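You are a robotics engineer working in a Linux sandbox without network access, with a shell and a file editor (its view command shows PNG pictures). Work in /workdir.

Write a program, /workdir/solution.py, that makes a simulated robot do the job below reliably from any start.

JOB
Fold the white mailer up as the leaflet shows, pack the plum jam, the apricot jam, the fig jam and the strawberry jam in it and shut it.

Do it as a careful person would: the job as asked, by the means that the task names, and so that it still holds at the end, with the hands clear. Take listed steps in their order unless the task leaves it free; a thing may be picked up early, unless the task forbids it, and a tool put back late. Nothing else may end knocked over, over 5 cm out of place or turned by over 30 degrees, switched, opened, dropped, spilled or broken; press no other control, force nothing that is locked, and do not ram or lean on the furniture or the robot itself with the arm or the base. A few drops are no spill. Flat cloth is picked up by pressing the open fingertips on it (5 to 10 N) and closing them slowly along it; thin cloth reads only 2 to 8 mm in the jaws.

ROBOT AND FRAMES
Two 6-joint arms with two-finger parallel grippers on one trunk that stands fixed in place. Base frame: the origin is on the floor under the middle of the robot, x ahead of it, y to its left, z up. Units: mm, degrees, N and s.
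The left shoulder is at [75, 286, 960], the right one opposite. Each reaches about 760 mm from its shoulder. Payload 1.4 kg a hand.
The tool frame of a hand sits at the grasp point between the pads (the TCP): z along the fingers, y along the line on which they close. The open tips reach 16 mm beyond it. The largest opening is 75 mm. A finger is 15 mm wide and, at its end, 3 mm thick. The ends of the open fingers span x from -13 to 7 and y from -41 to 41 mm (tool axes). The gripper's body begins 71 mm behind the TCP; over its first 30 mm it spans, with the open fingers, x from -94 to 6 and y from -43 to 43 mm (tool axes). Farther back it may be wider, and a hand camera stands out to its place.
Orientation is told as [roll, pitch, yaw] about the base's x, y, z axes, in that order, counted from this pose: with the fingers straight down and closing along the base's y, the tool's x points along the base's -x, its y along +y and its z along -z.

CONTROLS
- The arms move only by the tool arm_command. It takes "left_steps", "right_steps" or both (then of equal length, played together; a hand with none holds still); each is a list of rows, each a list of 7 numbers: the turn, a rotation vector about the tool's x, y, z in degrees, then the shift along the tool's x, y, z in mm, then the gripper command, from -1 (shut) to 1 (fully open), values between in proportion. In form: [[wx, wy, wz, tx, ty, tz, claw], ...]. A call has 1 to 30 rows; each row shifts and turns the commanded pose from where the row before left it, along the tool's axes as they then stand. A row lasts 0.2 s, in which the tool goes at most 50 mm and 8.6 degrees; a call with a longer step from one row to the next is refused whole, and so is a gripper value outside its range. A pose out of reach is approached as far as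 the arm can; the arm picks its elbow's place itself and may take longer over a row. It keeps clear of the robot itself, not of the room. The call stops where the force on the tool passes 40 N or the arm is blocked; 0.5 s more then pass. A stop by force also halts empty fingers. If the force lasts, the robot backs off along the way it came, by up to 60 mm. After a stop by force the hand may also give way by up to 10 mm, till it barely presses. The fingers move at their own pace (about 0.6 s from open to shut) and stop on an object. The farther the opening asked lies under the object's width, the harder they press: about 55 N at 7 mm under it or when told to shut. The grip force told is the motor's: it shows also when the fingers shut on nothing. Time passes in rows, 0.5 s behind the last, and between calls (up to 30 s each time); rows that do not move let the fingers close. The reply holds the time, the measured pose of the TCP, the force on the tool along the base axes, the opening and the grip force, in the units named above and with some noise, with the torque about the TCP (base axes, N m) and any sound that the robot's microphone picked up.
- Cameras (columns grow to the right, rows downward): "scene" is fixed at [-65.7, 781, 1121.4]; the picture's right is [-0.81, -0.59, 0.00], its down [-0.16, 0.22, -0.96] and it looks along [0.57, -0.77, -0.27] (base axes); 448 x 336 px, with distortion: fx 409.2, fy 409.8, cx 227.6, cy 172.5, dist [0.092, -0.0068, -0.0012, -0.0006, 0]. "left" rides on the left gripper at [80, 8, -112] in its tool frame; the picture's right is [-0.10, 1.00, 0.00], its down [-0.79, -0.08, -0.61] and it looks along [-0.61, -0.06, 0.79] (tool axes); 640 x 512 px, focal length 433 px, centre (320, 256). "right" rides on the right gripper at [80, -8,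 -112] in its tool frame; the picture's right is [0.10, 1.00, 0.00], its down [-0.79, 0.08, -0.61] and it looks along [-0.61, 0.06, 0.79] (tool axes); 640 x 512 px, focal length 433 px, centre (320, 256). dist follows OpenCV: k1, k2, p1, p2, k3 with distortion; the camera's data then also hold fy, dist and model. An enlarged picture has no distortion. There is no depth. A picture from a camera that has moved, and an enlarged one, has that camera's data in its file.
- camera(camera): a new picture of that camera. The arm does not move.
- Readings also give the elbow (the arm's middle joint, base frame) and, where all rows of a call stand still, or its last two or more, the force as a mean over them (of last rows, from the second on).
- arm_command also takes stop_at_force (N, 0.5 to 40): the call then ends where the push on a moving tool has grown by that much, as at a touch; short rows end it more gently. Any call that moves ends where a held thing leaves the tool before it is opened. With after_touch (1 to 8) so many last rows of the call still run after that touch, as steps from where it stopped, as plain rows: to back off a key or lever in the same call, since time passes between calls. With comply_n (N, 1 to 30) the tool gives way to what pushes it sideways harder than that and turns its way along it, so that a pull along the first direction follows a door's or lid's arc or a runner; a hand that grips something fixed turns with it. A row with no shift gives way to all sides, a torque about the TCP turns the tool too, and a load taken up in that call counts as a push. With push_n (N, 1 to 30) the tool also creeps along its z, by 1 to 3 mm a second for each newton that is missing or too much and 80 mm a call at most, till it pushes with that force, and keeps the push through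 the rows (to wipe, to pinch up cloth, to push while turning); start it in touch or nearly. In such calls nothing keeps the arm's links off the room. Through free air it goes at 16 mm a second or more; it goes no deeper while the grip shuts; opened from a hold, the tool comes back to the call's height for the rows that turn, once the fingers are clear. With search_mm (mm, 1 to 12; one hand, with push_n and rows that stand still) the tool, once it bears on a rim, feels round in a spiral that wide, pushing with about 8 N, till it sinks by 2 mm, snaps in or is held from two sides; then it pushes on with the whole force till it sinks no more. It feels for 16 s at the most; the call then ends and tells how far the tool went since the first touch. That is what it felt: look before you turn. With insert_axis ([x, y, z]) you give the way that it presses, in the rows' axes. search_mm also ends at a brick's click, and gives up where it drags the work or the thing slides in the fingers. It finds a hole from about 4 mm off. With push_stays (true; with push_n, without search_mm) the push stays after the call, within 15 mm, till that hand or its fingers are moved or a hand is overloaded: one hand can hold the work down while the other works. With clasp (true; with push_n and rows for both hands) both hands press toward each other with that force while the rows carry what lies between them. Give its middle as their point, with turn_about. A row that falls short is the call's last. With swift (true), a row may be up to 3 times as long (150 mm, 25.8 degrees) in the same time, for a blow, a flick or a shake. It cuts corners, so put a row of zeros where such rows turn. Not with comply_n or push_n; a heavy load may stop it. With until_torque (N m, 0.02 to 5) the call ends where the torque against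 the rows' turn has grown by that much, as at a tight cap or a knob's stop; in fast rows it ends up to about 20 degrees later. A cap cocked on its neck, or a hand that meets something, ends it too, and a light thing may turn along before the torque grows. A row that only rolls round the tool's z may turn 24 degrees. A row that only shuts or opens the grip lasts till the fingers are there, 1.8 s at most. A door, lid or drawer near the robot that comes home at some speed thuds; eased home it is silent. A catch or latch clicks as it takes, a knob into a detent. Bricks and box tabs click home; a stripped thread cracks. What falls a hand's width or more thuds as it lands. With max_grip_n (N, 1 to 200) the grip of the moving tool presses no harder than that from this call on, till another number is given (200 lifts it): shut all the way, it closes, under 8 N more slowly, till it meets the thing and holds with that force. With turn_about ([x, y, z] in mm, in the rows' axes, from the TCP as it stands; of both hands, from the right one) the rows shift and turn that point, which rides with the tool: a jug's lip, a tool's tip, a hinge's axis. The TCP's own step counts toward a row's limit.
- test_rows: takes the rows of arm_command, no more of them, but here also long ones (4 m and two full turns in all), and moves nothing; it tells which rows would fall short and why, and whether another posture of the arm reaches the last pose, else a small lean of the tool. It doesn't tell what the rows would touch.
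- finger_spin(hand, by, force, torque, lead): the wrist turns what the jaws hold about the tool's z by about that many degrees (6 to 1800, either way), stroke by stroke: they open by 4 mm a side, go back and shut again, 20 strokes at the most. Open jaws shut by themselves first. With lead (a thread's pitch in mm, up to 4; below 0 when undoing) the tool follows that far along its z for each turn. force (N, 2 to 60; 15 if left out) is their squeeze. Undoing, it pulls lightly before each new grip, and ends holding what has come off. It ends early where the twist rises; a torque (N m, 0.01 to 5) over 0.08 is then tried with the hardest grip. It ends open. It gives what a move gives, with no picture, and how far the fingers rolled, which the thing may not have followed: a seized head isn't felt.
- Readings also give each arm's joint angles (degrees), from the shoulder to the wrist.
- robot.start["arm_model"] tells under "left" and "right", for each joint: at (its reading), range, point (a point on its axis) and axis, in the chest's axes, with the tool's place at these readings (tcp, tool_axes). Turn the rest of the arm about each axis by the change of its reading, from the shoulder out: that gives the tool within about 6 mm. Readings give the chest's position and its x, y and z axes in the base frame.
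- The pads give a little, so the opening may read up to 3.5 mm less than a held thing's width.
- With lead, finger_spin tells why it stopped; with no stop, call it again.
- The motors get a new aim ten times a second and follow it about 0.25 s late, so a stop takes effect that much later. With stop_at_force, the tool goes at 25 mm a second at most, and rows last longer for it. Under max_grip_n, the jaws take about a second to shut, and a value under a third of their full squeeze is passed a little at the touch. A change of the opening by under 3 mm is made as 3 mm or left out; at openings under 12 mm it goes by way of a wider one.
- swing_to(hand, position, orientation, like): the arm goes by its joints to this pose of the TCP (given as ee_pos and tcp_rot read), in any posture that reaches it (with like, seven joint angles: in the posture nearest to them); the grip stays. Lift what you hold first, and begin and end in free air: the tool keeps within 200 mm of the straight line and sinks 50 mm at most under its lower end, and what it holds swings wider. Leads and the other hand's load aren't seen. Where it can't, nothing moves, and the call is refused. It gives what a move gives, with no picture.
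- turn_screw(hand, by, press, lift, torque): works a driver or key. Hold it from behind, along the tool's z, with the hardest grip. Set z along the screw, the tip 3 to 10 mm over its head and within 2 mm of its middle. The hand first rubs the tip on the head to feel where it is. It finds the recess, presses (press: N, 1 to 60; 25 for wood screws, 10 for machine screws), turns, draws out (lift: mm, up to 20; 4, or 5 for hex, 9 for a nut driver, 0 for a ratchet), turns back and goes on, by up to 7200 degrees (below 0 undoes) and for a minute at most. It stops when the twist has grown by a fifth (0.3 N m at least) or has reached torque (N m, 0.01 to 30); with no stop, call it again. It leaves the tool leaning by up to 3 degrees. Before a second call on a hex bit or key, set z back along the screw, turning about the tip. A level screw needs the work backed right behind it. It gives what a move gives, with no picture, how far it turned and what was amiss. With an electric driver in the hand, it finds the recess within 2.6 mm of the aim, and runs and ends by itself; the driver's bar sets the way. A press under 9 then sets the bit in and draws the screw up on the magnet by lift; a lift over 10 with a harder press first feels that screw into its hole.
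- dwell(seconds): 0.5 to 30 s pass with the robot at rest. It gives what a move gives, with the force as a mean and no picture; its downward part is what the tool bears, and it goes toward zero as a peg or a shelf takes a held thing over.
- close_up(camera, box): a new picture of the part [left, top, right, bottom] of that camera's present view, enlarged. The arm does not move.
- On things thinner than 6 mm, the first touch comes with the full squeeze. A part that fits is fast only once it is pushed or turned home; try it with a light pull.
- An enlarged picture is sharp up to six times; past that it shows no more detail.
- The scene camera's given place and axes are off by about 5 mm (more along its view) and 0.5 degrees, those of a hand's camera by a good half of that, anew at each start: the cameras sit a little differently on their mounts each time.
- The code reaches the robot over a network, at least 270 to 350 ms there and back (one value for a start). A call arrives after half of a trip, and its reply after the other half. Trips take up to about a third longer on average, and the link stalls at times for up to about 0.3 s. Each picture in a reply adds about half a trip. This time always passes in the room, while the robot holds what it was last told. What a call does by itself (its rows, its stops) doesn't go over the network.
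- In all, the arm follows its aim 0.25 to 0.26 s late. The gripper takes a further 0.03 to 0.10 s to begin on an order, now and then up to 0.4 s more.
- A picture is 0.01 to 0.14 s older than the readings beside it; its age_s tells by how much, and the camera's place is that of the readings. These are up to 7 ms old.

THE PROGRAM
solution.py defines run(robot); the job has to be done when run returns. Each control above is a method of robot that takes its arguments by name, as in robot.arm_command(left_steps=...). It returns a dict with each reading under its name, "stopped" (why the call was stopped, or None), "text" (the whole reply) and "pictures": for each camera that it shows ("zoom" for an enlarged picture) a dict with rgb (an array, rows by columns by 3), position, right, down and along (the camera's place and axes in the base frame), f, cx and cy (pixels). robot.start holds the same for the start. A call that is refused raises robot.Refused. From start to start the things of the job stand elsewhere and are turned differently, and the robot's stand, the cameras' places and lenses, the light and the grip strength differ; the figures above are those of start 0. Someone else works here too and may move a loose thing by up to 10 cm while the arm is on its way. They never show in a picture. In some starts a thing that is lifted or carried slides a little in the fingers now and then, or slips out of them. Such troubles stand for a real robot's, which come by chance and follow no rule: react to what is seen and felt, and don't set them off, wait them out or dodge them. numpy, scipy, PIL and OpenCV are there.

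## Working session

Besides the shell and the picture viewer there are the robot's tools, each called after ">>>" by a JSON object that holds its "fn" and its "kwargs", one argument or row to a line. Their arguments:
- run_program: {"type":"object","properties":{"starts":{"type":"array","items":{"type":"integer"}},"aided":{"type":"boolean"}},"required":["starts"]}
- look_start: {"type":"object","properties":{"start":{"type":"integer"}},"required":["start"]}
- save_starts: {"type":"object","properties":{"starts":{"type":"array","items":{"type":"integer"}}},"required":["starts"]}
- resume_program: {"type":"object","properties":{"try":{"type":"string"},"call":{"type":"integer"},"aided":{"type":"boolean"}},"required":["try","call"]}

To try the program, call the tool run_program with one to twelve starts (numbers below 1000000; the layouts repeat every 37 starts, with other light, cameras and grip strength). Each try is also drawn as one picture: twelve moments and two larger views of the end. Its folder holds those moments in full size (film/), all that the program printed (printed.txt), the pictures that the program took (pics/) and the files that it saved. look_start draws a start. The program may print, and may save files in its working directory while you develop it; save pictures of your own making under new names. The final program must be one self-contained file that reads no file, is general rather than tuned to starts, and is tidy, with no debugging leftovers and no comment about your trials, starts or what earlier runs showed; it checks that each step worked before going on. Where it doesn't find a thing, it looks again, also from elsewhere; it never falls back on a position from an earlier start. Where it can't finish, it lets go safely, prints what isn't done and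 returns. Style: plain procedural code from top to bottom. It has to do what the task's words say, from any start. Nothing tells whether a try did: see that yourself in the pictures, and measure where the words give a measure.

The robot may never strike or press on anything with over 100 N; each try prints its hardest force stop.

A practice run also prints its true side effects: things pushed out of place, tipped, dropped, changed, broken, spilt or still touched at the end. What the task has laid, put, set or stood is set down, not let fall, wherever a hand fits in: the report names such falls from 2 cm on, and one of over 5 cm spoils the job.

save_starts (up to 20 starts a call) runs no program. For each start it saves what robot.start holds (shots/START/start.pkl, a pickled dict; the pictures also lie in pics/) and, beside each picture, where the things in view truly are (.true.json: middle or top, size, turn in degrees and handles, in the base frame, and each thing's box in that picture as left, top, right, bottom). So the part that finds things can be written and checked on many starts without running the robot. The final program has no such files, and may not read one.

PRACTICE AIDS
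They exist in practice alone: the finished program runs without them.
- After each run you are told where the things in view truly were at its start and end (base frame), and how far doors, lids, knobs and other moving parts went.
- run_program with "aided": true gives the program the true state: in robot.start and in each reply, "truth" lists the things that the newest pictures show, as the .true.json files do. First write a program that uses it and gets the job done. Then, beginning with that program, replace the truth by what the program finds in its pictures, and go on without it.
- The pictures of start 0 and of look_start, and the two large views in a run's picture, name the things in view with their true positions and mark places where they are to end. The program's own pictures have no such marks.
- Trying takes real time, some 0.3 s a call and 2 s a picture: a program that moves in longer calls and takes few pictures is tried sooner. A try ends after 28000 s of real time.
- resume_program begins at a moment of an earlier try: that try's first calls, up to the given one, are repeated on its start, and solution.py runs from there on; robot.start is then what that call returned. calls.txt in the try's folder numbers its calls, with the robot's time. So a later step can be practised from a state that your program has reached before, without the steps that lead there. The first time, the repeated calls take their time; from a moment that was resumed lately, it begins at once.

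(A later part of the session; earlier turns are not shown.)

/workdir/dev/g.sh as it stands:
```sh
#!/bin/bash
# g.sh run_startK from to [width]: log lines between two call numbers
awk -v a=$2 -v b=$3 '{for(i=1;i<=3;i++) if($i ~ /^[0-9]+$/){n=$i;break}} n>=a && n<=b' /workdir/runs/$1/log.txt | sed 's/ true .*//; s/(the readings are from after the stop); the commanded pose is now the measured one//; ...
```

```bash
cd /workdir; ls runs/081_start55 | grep -v '^v[0-9]' | grep -v '^cp_' ; ls runs/081_start55/film runs/081_start55/pics | tail -30; sed -n '452,470p' runs/081_start55/calls.txt; for k in 38 49 95 63 90 42; do echo "#### $k"; awk '/== [0-9]+ t[0-9]+ shut_lid /{f=1} f' runs/081_start$k/log.txt | cut -c1-170 | head -9; done
```

```text
calls.txt
film
film.png
log.txt
pics
printed.txt
solution.py
523_left.json
523_left.png
525_left.json
525_left.png
529_left.json
529_left.png
531_left.json
531_left.png
541_left.json
541_left.png
543_left.json
543_left.png
546_left.json
546_left.png
548_left.json
548_left.png
557_left.json
557_left.png
559_left.json
559_left.png
562_left.json
562_left.png
564_left.json
564_left.png
572_left.json
572_left.png
574_left.json
574_left.png
578_left.json
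578_left.png
452 1230.0 s arm_command
453 1233.0 s arm_command
454 1233.4 s camera
455 1240.2 s arm_command
456 1244.2 s arm_command
457 1247.7 s arm_command
458 1248.1 s camera
459 1251.6 s arm_command
460 1254.5 s arm_command
461 1258.9 s arm_command
462 1261.5 s arm_command
463 1264.0 s arm_command
464 1266.7 s arm_command
465 1268.8 s arm_command
466 1272.7 s arm_command
467 1275.9 s arm_command
468 1276.3 s camera
469 1284.2 s arm_command
470 1284.7 s camera
#### 38
== 436 t1173 shut_lid 0 [400. 106.  50.]
  fit 440 l [0.74]  moved [2. 2. 0.] off [11.  8.  1.]
  . 441  l [121.  22.  96.] F [ 3. -0. -1.] g 74.8 0 wR=90 wL=88 lid=-75 tuck=64 B[393.  92.  50.]
  . 443  l [-32.  15. 123.] F [-3.  5. 10.] g 75.1 2 wR=90 wL=88 lid=42 tuck=62 B[403.  87.  50.]
  . 444  l [  1.   0. 128.] F [ 1.  7. 18.] g 53.7 55 wR=90 wL=88 lid=13 tuck=112 B[412.  74.  53.]
  . 445  l [-14.  -0. 114.] F [-2.  6. 20.] g 53.7 55 wR=90 wL=88 lid=29 tuck=112 B[412.  73.  53.]
  . 446  l [-36.   9.  89.] F [ 3.  6. 23.] g 75.3 1 wL=88 lid=44 tuck=77 B[411.  73.  53.]
  . 447  l [-35.  12.  82.] F [-2. 10. 33.] g 75.3 1 wL=88 lid=46 tuck=77 B[412.  72.  53.]
  fit 450 l [0.11, 0.71]  moved [60. 17.  0.] off [11.  4.  0.] lid=7~1/4
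#### 49
== 455 t1250 shut_lid 0 [403. 108.  52.]
  fit 459 l [0.84]  moved [1. 4. 1.] off [8. 5. 1.]
  . 460  l [122.  20.  96.] F [ 2.  0. -1.] g 74.8 0 wR=90 lid=-76 wL=89 tuck=64 B[398.  99.  51.]
  . 462  l [-29.  13. 123.] F [-2.  5. 12.] g 75.0 1 wR=90 lid=41 wL=89 tuck=61 B[408.  94.  51.]
  . 463  l [  3.   0. 129.] F [-1.  7. 19.] g 55.2 57 wR=90 lid=14 wL=89 tuck=107 B[415.  83.  53.]
  . 464  l [-10.  -1. 114.] F [-2.  5. 21.] g 55.4 57 wR=90 lid=32 wL=89 tuck=106 B[416.  82.  53.]
  . 465  l [-34.   7.  90.] F [ 1.  8. 25.] g 75.2 1 lid=44 wL=89 tuck=74 B[416.  82.  54.]
  . 466  l [-31.   9.  82.] F [-2. 11. 33.] g 75.2 1 lid=49 wL=89 tuck=73 B[417.  81.  54.]
  fit 469 l [0.16, 0.72]  moved [56. 17. -0.] off [7. 3. 0.] lid=8~0/4
#### 95
== 530 t1381 shut_lid 0 [456.  84.  53.]
  fit 534 l [0.78]  moved [-2.  4. -1.] off [18.  5.  0.]
  . 535  l [118.  21. 102.] F [ 3. -0.  0.] g 75.0 0 wL=89 lid=-71 tuck=64 wR=94 B[442.  78.  53.]
  . 537  l [-31.  15. 123.] F [-2.  5. 11.] g 75.1 0 wL=89 lid=40 tuck=61 wR=94 B[450.  75.  52.]
  . 538  l [  1.   2. 129.] F [-0.  7. 21.] g 55.3 59 wL=89 lid=13 tuck=107 wR=94 B[457.  65.  55.]
  . 539  l [-11.   1. 115.] F [-3.  7. 20.] g 55.4 59 wL=89 lid=31 tuck=106 wR=94 B[459.  64.  55.]
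  . 540  l [-35.  10.  89.] F [ 2.  4. 22.] g 75.1 1 wL=89 lid=44 tuck=73 wR=94 B[459.  63.  56.]
  . 541  l [-33.  13.  80.] F [-3. 11. 34.] g 75.1 2 wL=89 lid=46 tuck=72 wR=94 B[459.  63.  56.]
  fit 544 l [0.15, 0.75]  moved [58. 13. -0.] off [15.  0. -1.] lid=6~0/3
#### 63
== 444 t1190 shut_lid 0 [406. 103.  53.]
  fit 448 l [0.75]  moved [0. 2. 1.] off [ 1. 12.  2.]
  . 449  l [119.  22.  95.] F [ 2. -0. -0.] g 75.0 0 wL=88 lid=-75 tuck=65 wR=93 B[408.  88.  51.]
  . 451  l [-30.  14. 123.] F [-2.  4. 12.] g 75.0 0 wL=88 lid=42 tuck=64 wR=93 B[417.  85.  51.]
  . 453  l [-18.  14. 112.] F [ 0. -3.  1.] g 36.3 3 wL=88 lid=20 tuck=146 wR=93 B[398.  54.  53.]
  . 454  l [-29.  14.  90.] F [1. 1. 4.] g 40.7 2 wL=88 lid=42 tuck=146 B[398.  54.  53.]
  . 455  l [-44.  14.  82.] F [-1.  9. 24.] g 75.0 2 wL=88 lid=38 tuck=99 B[400.  54.  52.]
  . 456  l [-42.  16.  74.] F [-3. 12. 32.] g 75.0 2 wL=88 lid=43 tuck=99 B[400.  54.  52.]
  fit 460 l [0.13, 0.56, 0.56] FAILED moved [0. 0. 0.] off [25. 71. -1.] lid=88~40/-3 tuck=67~2/84WRONG
#### 90
== 539 t1442 shut_lid 0 [448.  90.  52.]
  fit 543 l [0.81]  moved [-4.  3.  1.] off [ 5. 11.  1.]
  . 544  l [119.  20. 103.] F [ 3. -2. -0.] g 75.0 0 wL=87 lid=-71 wR=91 tuck=61 B[448.  78.  51.]
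  . 546  l [-30.  15. 123.] F [-3.  5. 10.] g 75.1 0 wL=87 lid=38 wR=91 tuck=64 B[456.  73.  51.]
  . 547  l [  1.   5. 127.] F [ 0.  7. 15.] g 54.4 54 wL=87 lid=12 wR=91 tuck=110 B[462.  63.  55.]
  . 549  l [-17.  10.  97.] F [2. 1. 6.] g 41.7 5 wL=87 lid=29 tuck=137 B[448.  52.  54.]
  . 550  l [-38.  14.  84.] F [ 4.  5. 20.] g 75.1 3 wL=87 lid=35 tuck=78 B[447.  50.  55.]
  . 551  l [-38.  18.  73.] F [-2. 12. 31.] g 75.1 3 wL=87 lid=37 tuck=78 B[447.  50.  55.]
  fit 555 l [0.16, 0.54, 0.55] FAILED moved [0. 0. 0.] off [28. 65. -5.] lid=88~40/-4 tuck=62~2/73WRONG
#### 42
== 452 t1202 shut_lid 0 [401. 106.  52.]
  fit 456 l [0.79]  moved [-2.  2. -1.] off [-6. -0. -1.]
  . 457  l [116.  25. 100.] F [ 2. -0. -1.] g 74.9 0 wR=90 lid=-78 wL=89 tuck=66 B[405.  98.  52.]
  . 459  l [-35.  20. 120.] F [-2.  3.  9.] g 74.9 0 wR=90 lid=33 wL=89 tuck=78 B[411.  91.  55.]
  . 461  l [-18.  21. 107.] F [-0.  2.  2.] g 36.6 2 wR=90 lid=9 wL=77 tuck=144 B[393.  64.  55.]
  . 462  l [-22.  15.  93.] F [-2.  7. 17.] g 41.2 3 lid=23 wL=77 tuck=136 B[400.  64.  55.]
  . 463  l [-40.  16.  83.] F [ 1.  8. 25.] g 74.9 1 lid=21 wL=77 tuck=84 B[402.  65.  54.]
   !! 464 stopped in row 3 (left hand): the force on the tool passed its limit at 45 N (the readings are from after the stop); the commanded pose is now the mea [-3.8, 1.
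   !! UPSET 464 the arm was stopped in ['shut', 'until', 'shut_lid', 'move', 'drive']
```

```bash
cd /workdir; for d in runs/079_start*; do if grep -q shut_lid $d/log.txt; then echo "#### $d"; awk '/== [0-9]+ t[0-9]+ shut_lid /{f=1} f' $d/log.txt | cut -c1-170 | head -8; fi; done; diff <(sed -n '/^def lid_point/,/^def shut()/p' dev/src_079/h_pack.py) <(sed -n '/^def lid_point/,/^def shut()/p' src/h_pack.py) | head -60
```

```text
#### runs/079_start12
== 456 t1176 shut_lid 0 [418. 116.  50.]
  fit 460 l [0.91]  moved [-1.  3.  1.] off [9. 5. 0.]
  . 461  l [123.  -2. 111.] F [ 2. -2. -0.] g 74.9 0 wR=89 wL=88 lid=-79 tuck=74 B[402.  96.  49.]
  . 463  l [-31.   3. 120.] F [ 0. -1.  1.] g 74.9 0 wR=89 wL=88 lid=-58 tuck=74 B[325.  -1.  53.]
  . 464  l [-17.   3. 111.] F [2. 0. 2.] g 38.1 1 wR=89 wL=88 lid=-63 tuck=82 B[319.  -8.  53.]
  . 465  l [-26.   1.  90.] F [1. 1. 3.] g 41.1 0 wR=89 wL=88 lid=-80 tuck=101 B[311. -19.  52.]
  . 466  l [-67.   4.  70.] F [4. 1. 5.] g 74.9 0 wR=89 wL=88 lid=-97 tuck=104 B[296. -40.  54.]
  . 467  l [-73.  14.  51.] F [ 3. -1.  3.] g 74.9 0 wR=89 wL=88 lid=-126 tuck=110 B[295. -41.  55.]
#### runs/079_start44
== 452 t1223 shut_lid 0 [370. 143.  52.]
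  fit 456 l [0.73]  moved [-0.  3.  2.] off [ 4. 11.  2.]
  . 457  l [121.   0.  99.] F [ 3. -2. -1.] g 75.0 0 wR=86 lid=-74 wL=86 tuck=80 B[371. 128.  51.]
  . 459  l [-33.   4. 113.] F [-0.  0.  0.] g 75.0 0 wR=88 lid=45 wL=88 tuck=83 B[371. 128.  51.]
  . 460  l [-25.   3. 103.] F [-1.  2.  3.] g 37.4 2 wR=88 lid=57 wL=88 tuck=118 B[371. 128.  51.]
  . 461  l [-34.   4.  81.] F [-2.  1.  4.] g 40.7 1 wR=89 lid=73 wL=89 tuck=113 B[371. 128.  51.]
  . 462  l [-70.   8.  62.] F [ 2. -1.  3.] g 74.8 1 wR=89 lid=89 wL=89 tuck=91 B[370. 127.  51.]
  . 463  l [-68.  11.  54.] F [-3.  8. 22.] g 74.8 0 wR=89 lid=92 wL=89 tuck=88 B[370. 127.  51.]
#### runs/079_start5
== 441 t1228 shut_lid 0 [403. 108.  53.]
  fit 445 l [0.82]  moved [-0.  3.  0.] off [-6.  1. -1.]
  . 446  l [121.   1. 101.] F [ 2. -2. -0.] g 74.9 0 wR=90 lid=-73 wL=88 tuck=83 B[411. 106.  54.]
  . 448  l [-34.   3. 113.] F [1. 1. 2.] g 74.9 0 wR=90 lid=45 wL=88 tuck=83 B[411. 106.  54.]
  . 449  l [-25.   3. 102.] F [-2.  1.  4.] g 35.7 2 wR=90 lid=57 wL=88 tuck=124 B[411. 106.  54.]
  . 450  l [-35.   3.  80.] F [-1.  2.  3.] g 42.7 1 wR=90 lid=72 wL=89 tuck=115 B[411. 106.  54.]
  . 451  l [-69.   9.  61.] F [ 2. -1.  4.] g 74.9 1 wR=90 lid=89 wL=89 tuck=90 B[410. 105.  54.]
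  . 452  l [-68.  11.  54.] F [-3.  8. 25.] g 74.5 1 wR=90 lid=91 wL=89 tuck=88 B[410. 105.  54.]
#### runs/079_start53
== 423 t1173 shut_lid 0 [443. 108.  52.]
  fit 427 l [0.82]  moved [-1. -1.  0.] off [ 1. 12.  1.]
  . 428  l [120.  22. 100.] F [ 3. -1. -0.] g 75.0 0 wL=85 lid=-73 wR=82 tuck=81 B[443.  96.  52.]
  . 430  l [-27.  17. 119.] F [ 2. -1.  2.] g 75.0 0 wL=85 lid=24 wR=82 tuck=83 B[437.  82.  54.]
  . 431  l [-15.  12. 112.] F [ 2. -2.  2.] g 48.3 54 wL=85 lid=6 wR=82 tuck=123 B[429.  62.  54.]
  . 432  l [-19.  16.  95.] F [-3.  6. 18.] g 45.1 28 wL=86 lid=32 tuck=128 B[424.  60.  52.] tilt4 z776.0
  . 433  l [-39.  13.  87.] F [ 1. 11. 26.] g 75.0 0 wL=85 lid=26 tuck=87 B[427.  63.  49.]
  . 434  l [-38.  11.  80.] F [-1. 13. 35.] g 75.0 0 wL=86 lid=32 tuck=87 B[432.  61.  48.]
#### runs/079_start68
== 395 t1066 shut_lid 0 [433. 108.  59.]
  fit 399 l [0.79]  moved [-1.  0.  1.] off [-2. 10.  1.]
  . 400  l [119.   2.  96.] F [ 2. -2. -0.] g 75.0 0 wR=83 lid=-74 wL=88 tuck=79 B[437.  97.  58.]
  . 402  l [-33.  -0. 118.] F [-3.  4. 10.] g 75.0 0 wR=88 lid=44 wL=88 tuck=77 B[442.  96.  58.]
  . 403  l [-28.  -2. 106.] F [-2.  0.  3.] g 35.6 2 wR=88 lid=57 wL=88 tuck=114 B[442.  93.  59.]
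  . 404  l [-37.  -1.  82.] F [-1.  0.  4.] g 42.3 2 wR=89 lid=72 wL=89 tuck=105 B[442.  93.  59.]
  . 405  l [-70.   9.  61.] F [ 1. -0.  3.] g 75.0 0 lid=90 wL=89 tuck=90 B[441.  92.  59.]
  . 406  l [-68.  10.  54.] F [-2. 10. 24.] g 75.0 0 lid=91 wL=89 tuck=88 B[441.  92.  59.]
#### runs/079_start8
== 478 t1267 shut_lid 0 [432. 105.  53.]
  fit 482 l [0.8]  moved [ 1.  4. -0.] off [-4.  4.  0.]
  . 483  l [118.   1. 100.] F [ 2. -2. -0.] g 74.9 0 wR=91 wL=86 lid=-72 tuck=74 B[439.  98.  53.]
  . 485  l [-33.   0. 119.] F [-2.  4. 10.] g 74.9 1 wR=91 wL=88 lid=41 tuck=74 B[442.  96.  54.]
  . 487  l [-23.  -6. 110.] F [ 0. -0.  2.] g 37.0 3 wR=91 wL=88 lid=47 tuck=127 B[446.  87.  56.]
  . 488  l [-36.  -4.  86.] F [-0. -1.  2.] g 41.2 3 wR=91 wL=88 lid=66 tuck=120 B[445.  87.  56.]
  . 489  l [-73.  12.  62.] F [1. 0. 3.] g 74.9 0 wL=89 lid=89 tuck=91 B[444.  88.  56.]
  . 490  l [-72.  15.  53.] F [-2.  8. 24.] g 74.9 0 wL=89 lid=91 tuck=88 B[444.  87.  56.]
#### runs/079_start83
== 464 t1252 shut_lid 0 [402. 106.  50.]
  fit 468 l [0.76]  moved [-3.  1.  1.] off [-13.  14.   1.]
  . 469  l [117.   1.  93.] F [ 2. -2. -1.] g 74.9 0 wL=87 lid=-74 wR=89 tuck=82 B[420.  92.  50.]
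  . 471  l [-32.   1. 114.] F [-1.  2.  6.] g 74.9 0 wL=88 lid=40 wR=89 tuck=88 B[421.  90.  50.]
  . 472  l [-27.   2. 101.] F [-1. -0.  4.] g 37.4 2 wL=88 lid=57 wR=89 tuck=123 B[421.  90.  50.]
  . 473  l [-36.   2.  78.] F [-2.  3.  7.] g 41.0 2 wL=89 lid=73 wR=89 tuck=117 B[421.  90.  50.]
  . 474  l [-73.  10.  58.] F [ 2. -1.  4.] g 74.9 1 wL=89 lid=91 tuck=88 B[419.  89.  51.]
  . 475  l [-71.  12.  51.] F [-2.  7. 24.] g 74.9 1 wL=89 lid=91 tuck=88 B[419.  89.  51.]
#### runs/079_start87
== 402 t1098 shut_lid 0 [443. 106.  51.]
  fit 406 l [0.83]  moved [-3. -0.  0.] off [ 5. 11.  2.]
  . 407  l [118.  21. 101.] F [ 2. -2. -0.] g 74.8 0 wR=91 lid=-72 wL=88 tuck=77 B[441.  96.  50.]
  . 409  l [-33.  23. 118.] F [-1.  3.  6.] g 75.0 1 wR=91 lid=42 wL=88 tuck=80 B[442.  96.  51.]
  . 410  l [-26.  22. 105.] F [-0.  0.  3.] g 37.4 1 wR=91 lid=55 wL=88 tuck=119 B[442.  95.  51.]
  . 411  l [-36.  23.  81.] F [-1.  0.  4.] g 40.8 2 lid=72 wL=89 tuck=114 B[442.  95.  51.]
  . 412  l [-73.  29.  60.] F [ 2. -0.  3.] g 74.8 1 lid=90 wL=89 tuck=90 B[441.  95.  51.]
  . 413  l [-72.  31.  53.] F [-2.  7. 23.] g 74.6 1 lid=92 wL=89 tuck=88 B[441.  95.  51.]
25a26,35
> def frame_support(x, view):
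>     """How well the frame that is printed on the lid shows where this state has it."""
>     steps = np.arange(-4.0, 4.1, 0.5)
>     points = (FRAME[:, None, :3] + steps[:, None] * FRAME[:, None, 3:]).reshape(-1, 3)
>     pixels = project(view, camera_pose(x, view), on_panels(panel_poses(x), np.full(len(points), family('lid')[0]), points))
>     bright = sample(view.tones[..., 0], pixels).reshape(len(FRAME), -1)
>     line = np.clip((np.minimum(bright[:, :-8], bright[:, 8:]) - bright[:, 4:-4]) / 0.1, 0, 1) * (1 - 0.25 * np.abs(steps[4:-4]))
>     return np.sum((line.max(axis=1) - 0.2) * sample(view.clear, pixels).reshape(len(FRAME), -1).min(axis=1))
> 
> 
27,29c37,38
<     """Sees how far the lid is shut. That takes two views, as a lid that is shut shows few edges of its own."""
<     angles = np.arange(-80.0, 92, 3)
<     scores = []
---
>     """Sees how far the lid is shut. That takes several views, as a lid that is shut shows few edges of its own."""
>     angles, scores = np.r_[-80.0:70:3, 70:94], []
33,35c42,45
<             scores.append([support(np.where(np.arange(len(S.x)) == FOLD['lid'], angle, S.x), view) for angle in angles])
<         if len(scores) == 2:
<             return expect(FOLD['lid'], angles[np.argmax(np.sum(scores, axis=0))], 3)
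---
>             states = [np.where(np.arange(len(S.x)) == FOLD['lid'], angle, S.x) for angle in angles]
>             scores.append([support(x, view) + 4 * frame_support(x, view) for x in states])
>         if len(scores) == 3:
>             return expect(FOLD['lid'], angles[np.argmax(np.sum(scores, axis=0))], 2)
50,53c60,64
<     stages = ((60, 88, 38), (75, 86, 32), (90, 82, 25), (105, 78, 16), (120, 74, 6), (132, 72, -4))
<     move('left', [P(*stage, 2) for stage in stages[:-1] if stage[0] > start - 15] + [P(*stages[-1], 2)], 11)
<     move('left', [P(136, 72, 0, 2, tuck=255), P(142, 72, 0, 2, tuck=262)], 6, 3)
<     move('left', [P(150, 72, 0, 2, tuck=266), P(158, 72, 0, 2, tuck=267)], 6, 2)
---
>     if start < 160:
>         stages = ((60, 88, 38), (75, 86, 32), (90, 82, 25), (105, 78, 16), (120, 74, 6), (132, 72, -4))
>         move('left', [P(*stage, 2) for stage in stages[:-1] if stage[0] > start - 15] + [P(*stages[-1], 2)], 11)
>         move('left', [P(136, 72, 0, 2, tuck=255), P(142, 72, 0, 2, tuck=262)], 6, 3)
>         move('left', [P(150, 72, 0, 2, tuck=266), P(158, 72, 0, 2, tuck=267)], 6, 2)
```

```bash
cd /workdir; dev/g.sh 081_start46 366 392 230; grep lids runs/081_start46/log.txt | cut -c1-200 | head -12
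```

```text
   366  r [26 33 40.] F [-4 -0 -1.] g 43.9 34 lid=-75 wL=70 B[414 91 50.]
   367  r [26 34 36.] F [-2 -0 -0.] g 43.9 34 lid=-75 wL=70 B[414 91 50.]
   368  r [26 34 33.] F [ 1 -0 0.] g 43.9 33 lid=-75 wL=70 B[414 91 50.]
   369  r [25 34 30.] F [-1 0 2.] g 43.9 34 lid=-75 wL=70 B[414 91 50.]
   370  r [26 34 29.] F [-2 0 6.] g 43.8 34 lid=-75 wL=70 B[414 91 50.]
   371  r [26 34 28.] F [-2 -1 11.] g 43.8 33 lid=-75 wL=70 B[414 91 50.]
   372  r [27 34 25.] F [ 1 -0 0.] g 53.8 0 lid=-75 wL=70 B[414 91 50.]
   373  r [16 34 99.] F [-0 -1 -0.] g 53.8 0 lid=-75 wL=70 B[414 91 50.]
  lids 374 [391 146.] best 0.72
== 374 t1020 pack_jar 1 [400 102 51.]
   375  r [ -96 -241 88.] F [ 2 0 -0.] g 75.0 0 wL=70 wR=93 B[414 91 50.]
  lids 376 [ 509 -112.] best 0.37
   377  r [-100 -217 29.] F [-0 -1 2.] g 62.0 0 wL=70 wR=93 B[414 91 50.]
   378  r [ -99 -218 29.] F [-0 -0 0.] g 0.0 9 wL=70 wR=93 B[414 91 50.]
   !! UPSET 378 the jaws missed the jar in ['run', 'run', 'pack', 'until', 'pack_jar']
== 378 t1031 recover [400 102 51.]
  fit 383 l [0.79]  moved [2 1 0.] off [-13 9 2.]
== 383 t1045 pack_jar 2 [401 100 52.]
== 383 t1045 find_jars 3 [401 100 52.]
  lids 386 best 0.31
  lids 388 [ 525 -106.] [ 532 -288.] best 0.54
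  lids 390 [480 -58.] [386 130.] best 0.71
   391  r [ -86 -224 92.] F [-3 1 1.] g 74.9 0 wL=70 wR=93 B[414 91 50.]
  lids 392 [532 -99.] best 0.36
  lids 52 [ 528. -122.] best 0.47 true [ 544. -131.  799.] [609. -86. 799.] [564. -20. 799.] [498. -66. 799.]
  lids 54 [ 524. -122.] [ 536. -287.] best 0.58 true [ 544. -131.  799.] [609. -86. 799.] [564. -20. 799.] [498. -66. 799.]
  lids 56 [482. -55.] [542. -10.] best 0.68 true [ 544. -131.  799.] [609. -86. 799.] [564. -20. 799.] [498. -66. 799.]
  lids 359 [549. -10.] best 0.60 true [ 544. -131.  799.] [609. -86. 799.] [564. -20. 799.] [498. -66. 799.]
  lids 374 [391. 146.] best 0.72 true [ 544. -131.  799.] [609. -86. 799.] [410. 136. 796.] [498. -66. 799.]
  lids 376 [ 509. -112.] best 0.37 true [ 544. -131.  799.] [609. -86. 799.] [410. 136. 796.] [498. -66. 799.]
  lids 386 best 0.31 true [ 547. -112.  799.] [609. -86. 799.] [410. 136. 796.] [498. -66. 799.]
  lids 388 [ 525. -106.] [ 532. -288.] best 0.54 true [ 547. -112.  799.] [609. -86. 799.] [410. 136. 796.] [498. -66. 799.]
  lids 390 [480. -58.] [386. 130.] best 0.71 true [ 547. -112.  799.] [609. -86. 799.] [410. 136. 796.] [498. -66. 799.]
  lids 392 [532. -99.] best 0.36 true [ 547. -112.  799.] [609. -86. 799.] [410. 136. 796.] [498. -66. 799.]
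  lids 407 [442. 107.] best 0.73 true [460.  96. 796.] [609. -86. 799.] [410. 137. 796.] [498. -66. 799.]
  lids 409 [482. -54.] best 0.58 true [460.  96. 796.] [609. -86. 799.] [410. 137. 796.] [498. -66. 799.]
```

```bash
cd /workdir; dev/g.sh 081_start81 212 250 190; echo; dev/g.sh 081_start90 238 275 190
```

```text
   212  r [-84 -25 101.] F [-0 -0 -1.] g 0.0 44 feR=-32 front=93 feL=-32 iL=19 wL=89 B[345 174 65.]
   213  l [ 85 51 103.] F [-0 1 -1.] g 0.0 44 feR=-32 front=93 feL=-32 wL=89 B[345 174 65.]
  fit 214 r [0.99]  moved [-3 -1 -3.] off [ 0 10 2.] front=93~0/93 feL=-40~15/-32 feR=-40~15/-32
== 214 t601 raise_back_wall 0 [345 184 67.]
== 214 t601 drag [420 200  37] [345 184 67.]
   217  l [-58 2 87.] F [-0 1 -1.] g 43.6 0 feR=-32 front=93 feL=-32 B[345 174 65.]
  fit 218 l [0.91]  moved [ 2 0 -0.] off [-0 9 2.] feL=-40~15/-32 feR=-33~1/-32
   219  l [-57 -1 22.] F [-0 0 1.] g 43.6 0 feR=-32 front=93 feL=-32 B[345 174 65.]
   220  l [-57 0 21.] F [-0 2 0.] g 2.3 30 feR=-32 front=89 feL=-32 B[345 174 64.]
   221  l [ -2 -33 25.] F [ 1 1 -1.] g 2.3 30 oR=2 feR=-34 front=88 feL=-32 B[421 194 37.] tilt1 z775.0
   222  l [-55 2 88.] F [ 1 -1 -1.] g 43.2 0 oR=2 feR=-34 front=88 feL=-32 B[422 194 37.] tilt1 z773.0
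  fit 223 l [0.67]  moved [-1 -3 -2.] off [-4 10 1.] front=95~0/88WRONG feL=-40~15/-32
== 223 t630 hold_down r 14 [(-23, -5), 0, 0, 34] [418 204 38.]
   226  r [-22 -5 105.] F [-5 -2 -0.] g 70.0 0 oR=2 feR=-34 front=88 feL=-32 B[422 194 37.] tilt1 z773.0
  fit 227 r [0.92]  moved [-4 3 3.] off [-0 13 1.] feL=-40~15/-32
   228  r [-33 -7 -7.] F [-3 -3 24.] g 70.0 0 oR=3 feR=-30 front=79 feL=-29 B[414 194 39.]
   229  l [186 76 103.] F [-3 2 -1.] g 39.9 0 oR=3 feR=-30 front=79 feL=-29 wL=89 tuck=66 B[414 194 39.]
  fit 230 l [0.97]  moved [  3 -13 1.] off [ 6 16 2.] front=90~2/79WRONG feL=-40~15/-29
   231  l [183 78 30.] F [-1 1 0.] g 39.9 0 oR=3 feR=-30 front=79 feL=-29 wL=89 tuck=66 B[414 194 39.]
   232  l [184 77 29.] F [-3 2 0.] g 2.0 57 oR=3 feR=-30 front=79 feL=-29 wL=88 tuck=66 B[414 194 39.]
   233  l [134 97 102.] F [ 5 -3 -6.] g 2.0 57 r [-29 -8 -4.] F [-6 -0 27.] g 70.0 0 feR=-31 front=79 back=49 lid=-17 feL=-29 wL=46 tuck=66 B[414 195 39.]
   234  l [110 100 105.] F [11 10 16.] g 2.3 57 r [-26 -7 -3.] F [-6 -0 24.] g 70.0 0 feR=-32 front=79 back=65 lid=-30 feL=-28 wL=46 tuck=66 B[414 196 40.]
   !! UPSET 234 the back wall has jammed in ['run', 'run', 'fold_up', 'until', 'raise_back_wall']
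== 234 t666 recover [420 210 41.]
  fit 241 l [0.44, 0.49, 0.16]  moved [25 -4 -1.] off [-7 7 4.] front=87~1/77WRONG back=0~35/24 lid=0~35/-14 feL=-40~15/-28 beL=-38~15/0 wL=89~35/71 beR=-3~2/0?
  fit 243 l [0.67]  moved [-9 -1 1.] off [-1 12 2.] front=86~2/77WRONG back=24~2/24 lid=3~15/-14? feL=-30~2/-28 beL=-38~15/0 wL=75~5/71?
  fit 246 l [0.79]  moved [ 1 -1 -1.] off [-2 13 2.] lid=-12~2/-14 beL=-38~15/0 wL=75~5/71
== 246 t714 raise_back_wall 1 [407 206 43.]
== 246 t714 drag [420 200  37] [407 206 43.]
   247  l [-59 1 90.] F [-1 2 -0.] g 43.9 0 feR=-30 front=77 back=24 feL=-28 B[409 193 41.]
  fit 248 l [0.9]  moved [ 2 0 -1.] off [-4 12 2.] beL=-38~15/0 wL=75~5/71?
   249  l [-58 1 23.] F [-0 0 1.] g 43.9 0 feR=-30 front=77 back=24 feL=-28 B[409 193 41.]
   250  l [-58 1 21.] F [ 1 -2 4.] g 2.3 30 oR=2 feR=-30 front=90 back=24 feL=-28 B[406 192 41.]

   238  l [-58 1 89.] F [ 0 2 -0.] g 44.4 0 front=94 feR=-36 feL=-36 B[388 174 64.]
  fit 239 l [0.91]  moved [ 3 0 -1.] off [-2 5 0.] feL=-40~15/-36 feR=-35~1/-36
   240  l [-56 1 21.] F [0 0 2.] g 44.4 0 front=94 feR=-36 feL=-36 B[388 174 64.]
   241  l [-56 1 20.] F [0 1 1.] g 2.2 57 front=89 feR=-36 feL=-36 B[389 175 63.]
   242  l [-58 28 22.] F [-1 -1 -1.] g 2.3 30 front=89 feR=-36 feL=-36 B[392 156 21.] tilt1 z773.0
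   243  l [-57 0 86.] F [-1 -1 -1.] g 43.3 0 front=89 feR=-36 feL=-36 B[391 156 21.]
  fit 244 l [0.93]  moved [ 4 -1 -1.] off [-7 5 1.] feL=-40~15/-36
== 244 t688 hold_down r 14 [(-23, -5), 0, 0, 30] [384 161 22.]
   247  r [-22 -5 102.] F [-3 -2 -0.] g 70.0 0 front=89 feR=-36 feL=-36 B[391 156 21.]
  fit 248 r [0.93]  moved [-7 -1 -1.] off [-2 8 1.] feL=-40~15/-36
   249  r [-32 -10 -4.] F [-2 -1 24.] g 69.8 0 front=81 feR=-36 feL=-36 B[391 156 21.]
   250  l [185 78 103.] F [-3 1 -0.] g 40.0 0 front=81 feR=-36 feL=-36 wL=88 tuck=62 B[391 156 21.]
  fit 251 l [0.99]  moved [-4 -1 0.] off [2 9 1.] front=88~2/81WRONG feL=-40~15/-36
   252  l [183 77 28.] F [1 0 0.] g 40.0 0 front=81 feR=-36 feL=-36 wL=88 tuck=62 B[392 156 21.]
   253  l [184 77 28.] F [-3 2 1.] g 2.1 57 front=81 feR=-36 feL=-36 wL=88 tuck=62 B[392 156 21.]
   254  l [137 95 99.] F [ 6 -1 -5.] g 2.1 57 r [-32 -8 -2.] F [-5 -1 26.] g 69.8 0 front=83 feR=-36 feL=-36 back=42 wL=46 lid=-12 tuck=62 B[391 157 22.] tilt2 z774.0
   255  l [105 100 102.] F [12 8 16.] g 2.2 57 r [-28 -6 -1.] F [-9 -3 25.] g 69.8 0 front=80 feR=-36 feL=-36 back=69 wL=44 lid=-35 tuck=62 B[391 159 23.]
   256  l [ 84 104 105.] F [11 -1 19.] g 2.1 56 r [-32 -6 -3.] F [-5 -3 26.] g 69.8 0 front=80 feR=-36 feL=-36 back=63 wL=45 lid=-3 tuck=62 B[391 159 24.]
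   !! UPSET 256 the back wall has jammed in ['run', 'run', 'fold_up', 'until', 'raise_back_wall']
== 256 t729 recover [393 165 22.]
   !! 259 stopped in row 2 (right hand): the force on the tool passed its limit at 40 N (the readings are from after the stop); the commanded pose is now the me [0.5, 0.0, -0.1] [-1.1, -0.7,
   !! UPSET 259 the arm was stopped in ['recover', 'clear_hands', 'withdraw', 'move', 'drive']
  fit 266 l [0.57, 0.58, 0.6]  moved [ 1 -4 -1.] off [ 1 10 -1.] back=22~2/25 lid=-12~2/-14 feL=-40~15/-36 beL=-38~15/0 wL=68~1/70 beR=1~2/0?
== 266 t755 raise_back_wall 1 [392 169 23.]
== 266 t755 hold_down r 14 [(-23, -5), 0, 0, 30] [392 169 23.]
   269  r [-22 -4 102.] F [1 0 0.] g 69.8 0 front=80 feR=-34 feL=-36 back=25 B[391 159 24.]
  fit 270 r [0.96]  moved [2 1 0.] off [-1 8 0.] feL=-40~15/-36 beL=3~2/0
   271  r [-33 -10 -6.] F [-4 -3 25.] g 69.5 0 front=80 feR=-34 feL=-36 back=25 B[391 159 24.]
  fit 273 l [0.98]  moved [-2 -3 1.] off [-2 12 -0.] feL=-40~15/-36
   274  l [169 88 63.] F [-1 -0 1.] g 39.6 0 front=80 feR=-34 feL=-36 back=25 wL=70 lid=-14 tuck=62 B[391 159 24.]
   275  l [170 86 63.] F [ 1 -0 2.] g 2.1 57 front=80 feR=-34 feL=-36 back=24 wL=68 lid=-13 tuck=62 B[391 159 24.]
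```

```bash
cd /workdir; for d in runs/081_start*; do echo "## $d"; awk '/== [0-9]+ t[0-9]+ raise_back_wall /{f=1} /close_side/{f=0} f' $d/log.txt | grep -E '^  \. [0-9]+  l .* r \[' | head -4 | sed 's/fe[LR]=[-0-9]* //g; s/\. \+/ /g; s/tuck=.*//; s/g [0-9.]* [0-9]* r.*g [0-9.]* [0-9]* //' | cut -c1-120; done; dev/g.sh 081_start81 250 272 200
```

```text
## runs/081_start38
   226  l [135 94 103.] F [ 6 -3 -6.] front=82 back=45 wL=46 lid=-15 
   227  l [62 98 84.] F [5 0 1.] front=81 back=131 wL=45 lid=-112 
   228  l [ 33 100 71.] F [ 1 7 18.] front=80 back=153 wR=91 beL=-47 wL=44 lid=-120 B[391 155 23.]
   229  l [ 29 100 66.] F [ 2 4 18.] beR=-76 front=80 back=161 wR=91 beL=-72 wL=44 lid=-125 B[391 155 23.]
## runs/081_start42
   243  l [136 96 102.] F [ 5 -3 -5.] front=82 back=45 lid=-14 wL=46 
   244  l [ 64 101 85.] F [6 1 1.] front=81 back=131 lid=-114 wL=46 
   245  l [ 34 102 70.] F [ 2 9 18.] front=80 back=154 beL=-52 wR=90 iL=18 lid=-123 wL=46 B[400 186 31.]
   246  l [ 29 103 64.] F [ 0 9 24.] front=80 beR=-77 back=161 beL=-72 wR=90 lid=-128 wL=46 B[400 185 31.]
## runs/081_start46
   231  l [133 98 102.] F [ 6 -4 -6.] front=83 back=48 lid=-15 wL=45 
   232  l [61 98 87.] F [5 1 2.] front=83 back=130 lid=-112 wL=44 
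   233  l [32 99 75.] F [ 0 8 21.] front=83 back=153 beL=-47 iL=19 lid=-120 wL=43 wR=93 B[393 174 21.]
   234  l [ 26 100 67.] F [-1 9 26.] front=83 beR=-77 back=161 beL=-71 iL=19 lid=-126 wL=44 wR=93 B[393 174 21.]
## runs/081_start49
   225  l [134 95 103.] F [ 5 -3 -6.] front=83 back=44 lid=-15 wL=46 
   226  l [63 98 84.] F [ 5 -0 2.] front=80 back=130 lid=-113 wL=45 B[385 158 22.]
   227  l [ 32 100 71.] F [ 0 8 19.] front=80 back=153 wR=90 lid=-120 iL=19 beL=-46 wL=44 B[385 158 22.]
   228  l [ 28 100 64.] F [-2 9 25.] front=80 back=161 wR=90 lid=-127 iL=19 beL=-72 wL=45 B[386 158 22.]
## runs/081_start55
   213  l [134 97 103.] F [ 5 -3 -5.] front=82 back=45 wL=45 lid=-14 
   214  l [60 97 87.] F [ 5 -1 2.] front=80 back=130 wL=44 lid=-111 
   215  l [29 97 76.] F [ 1 7 20.] front=80 back=152 beL=-44 iL=19 wL=43 lid=-117 wR=93 B[381 175 22.]
   216  l [24 97 67.] F [-0 8 24.] front=80 back=161 beL=-71 iL=19 wL=43 lid=-126 wR=93 B[381 174 22.]
## runs/081_start56
   241  l [134 95 103.] F [ 7 -3 -6.] front=83 back=45 lid=-14 wL=46 
   242  l [61 98 86.] F [6 1 2.] front=82 back=131 lid=-113 wL=45 B[396 171 25.]
   243  l [ 32 100 70.] F [ 1 9 19.] front=82 iL=19 beL=-51 back=154 lid=-123 wL=45 wR=90 B[396 171 25.]
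   244  l [ 28 100 64.] F [-2 11 28.] front=82 beL=-71 back=161 beR=-77 lid=-128 wL=45 wR=90 B[396 171 25.]
## runs/081_start63
   239  l [135 96 102.] F [ 7 -3 -7.] front=80 back=46 wL=46 lid=-14 
   240  l [61 98 83.] F [5 1 2.] front=81 back=132 wL=44 lid=-114 B[396 150 21.]
   241  l [ 33 100 71.] F [ 1 7 19.] iL=16 front=80 beL=-42 back=152 wL=44 lid=-118 wR=93 B[396 150 21.]
   242  l [ 28 100 63.] F [ 1 4 20.] iL=16 front=80 beL=-72 back=161 wL=44 lid=-126 wR=93 B[396 150 21.]
## runs/081_start81
   233  l [134 97 102.] F [ 5 -3 -6.] front=79 back=49 lid=-17 wL=46 
   234  l [110 100 105.] F [11 10 16.] front=79 back=65 lid=-30 wL=46 
## runs/081_start90
   254  l [137 95 99.] F [ 6 -1 -5.] front=83 back=42 wL=46 lid=-12 
   255  l [105 100 102.] F [12 8 16.] front=80 back=69 wL=44 lid=-35 
   256  l [ 84 104 105.] F [11 -1 19.] front=80 back=63 wL=45 lid=-3 
   276  l [127 93 102.] F [ 4 -2 -4.] front=80 back=60 wL=44 lid=-30 
## runs/081_start95
   261  l [135 95 101.] F [ 6 -2 -6.] wL=46 lid=-16 back=45 
   262  l [64 97 84.] F [6 1 2.] wL=46 lid=-112 back=129 front=82 B[398 178 24.]
   263  l [33 99 69.] F [-0 10 20.] beL=-46 wL=45 iL=19 lid=-120 back=153 wR=89 front=82 B[398 178 24.]
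   264  l [ 28 100 62.] F [-1 6 23.] beL=-72 wL=45 lid=-127 back=161 wR=89 beR=-77 front=82 B[398 178 24.]
   250  l [-58 1 21.] F [ 1 -2 4.] g 2.3 30 oR=2 feR=-30 front=90 back=24 feL=-28 B[406 192 41.]
   251  l [-50 -7 26.] F [2 1 2.] g 2.3 30 oR=4 feR=-35 front=87 back=24 feL=-28 B[421 189 37.] tilt2 z774.0
   252  l [-57 3 89.] F [ 0 -0 -1.] g 43.2 0 feR=-33 front=87 back=24 feL=-28 iL=19 B[424 191 37.] tilt15 z786.0
  fit 253 l [0.31, 0.43, 0.35] FAILED moved [0 0 0.] off [-4 9 -0.] front=80~2/87WRONG beL=-38~15/0 wL=75~5/71?
  fit 255 l [0.31, 0.28, 0.31] FAILED moved [0 0 0.] off [-4 9 -0.] front=80~2/87WRONG beL=-38~15/0 wL=75~5/71
  fit 257 l [0.33, 0.34, 0.14] FAILED moved [0 0 0.] off [-4 9 -0.] front=80~2/87WRONG beL=-38~15/0 wL=75~5/71?
  fit 260 l [0.25, 0.23, 0.23] FAILED moved [0 0 0.] off [-4 9 -0.] front=80~2/87WRONG beL=-38~15/0 wL=75~5/71
   261  l [-38 86 104.] F [ 2 -1 0.] g 74.9 0 feR=-33 front=87 back=24 feL=-28 iL=19 wL=71 B[424 191 37.] tilt15 z786.0
  fit 262 l [0.19, 0.2, 0.21] FAILED moved [0 0 0.] off [-4 9 -0.] front=80~2/87WRONG beL=-38~15/0 wL=75~5/71
  fit 264 l [0.22, 0.21, 0.23] FAILED moved [0 0 0.] off [-4 9 -0.] front=80~2/87WRONG beL=-38~15/0? wL=75~5/71?
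  fit 267 l [0.14, 0.19, 0.17] FAILED moved [0 0 0.] off [-4 9 -0.] front=80~2/87WRONG beL=-38~15/0 wL=75~5/71
  fit 269 l [0.31, 0.29, 0.28] FAILED moved [0 0 0.] off [-4 9 -0.] front=80~2/87WRONG beL=-38~15/0 wL=75~5/71
   !! UPSET 269 the mailer cannot be made out in ['raise_back_wall', 'placed_for', 'drag', 'check', 'survey']
== 269 t790 recover [420 200 37.]
  fit 271 l [0.31, 0.35, 0.32] FAILED moved [0 0 0.] off [-4 9 -0.] front=80~2/87WRONG beL=-38~15/0 wL=75~5/71
```

```bash
cd /workdir; cat dev/views.py; python3 dev/views.py 3 520 runs/081_start46/v05[246].pkl runs/081_start46/v376.pkl runs/081_start46/v38[68].pkl
```

```text
"""montage of saved views: views.py cols width overlay files..."""
import sys,pickle,glob,os
exec(''.join(open(f).read() for f in sorted(glob.glob('/workdir/src/[a-y]_*.py'))))
def load(f):
    d,x,P,tb,tf,T=pickle.load(open(f,'rb'))
    S.x,S.P=x,P
    d.setdefault('other',np.zeros((0,4)))
    return prepared(SimpleNamespace(**d)),tb,tf,T
def overlay(v,label=''):
    im=v.rgb[:400].copy(); e=outline(S.x,v)
    if len(e.at):
        c=contrast_along(v,e,np.arange(-2,2.1)).max(1)
        for a,n,k in zip(e.at,e.normal,c): cv2.line(im,tuple(np.int32(a*8+.5)),tuple(np.int32((a+4*n)*8+.5)),(0,160,0) if k>.35 else (255,0,0),2,cv2.LINE_AA,3)
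    cv2.putText(im,label,(5,25),0,.8,(0,0,255),2); return im
def sheet(ims,cols,w,out='/workdir/pics/m.png'):
    ims=[cv2.resize(i,(w,int(i.shape[0]*w/i.shape[1])),interpolation=cv2.INTER_AREA) for i in ims]
    while len(ims)%cols: ims.append(ims[0]*0)
    cv2.imwrite(out,np.vstack([np.hstack(ims[k:k+cols]) for k in range(0,len(ims),cols)])[...,::-1])
if __name__=='__main__':
    ims=[]
    for f in sys.argv[3:]:
        v=load(f)[0]; im=v.rgb[:420].copy(); cv2.putText(im,os.path.basename(f)[:-4]+v.hand[0],(5,25),0,.9,(255,0,0),2); ims.append(im)
    sheet(ims,int(sys.argv[1]),int(sys.argv[2]))
```

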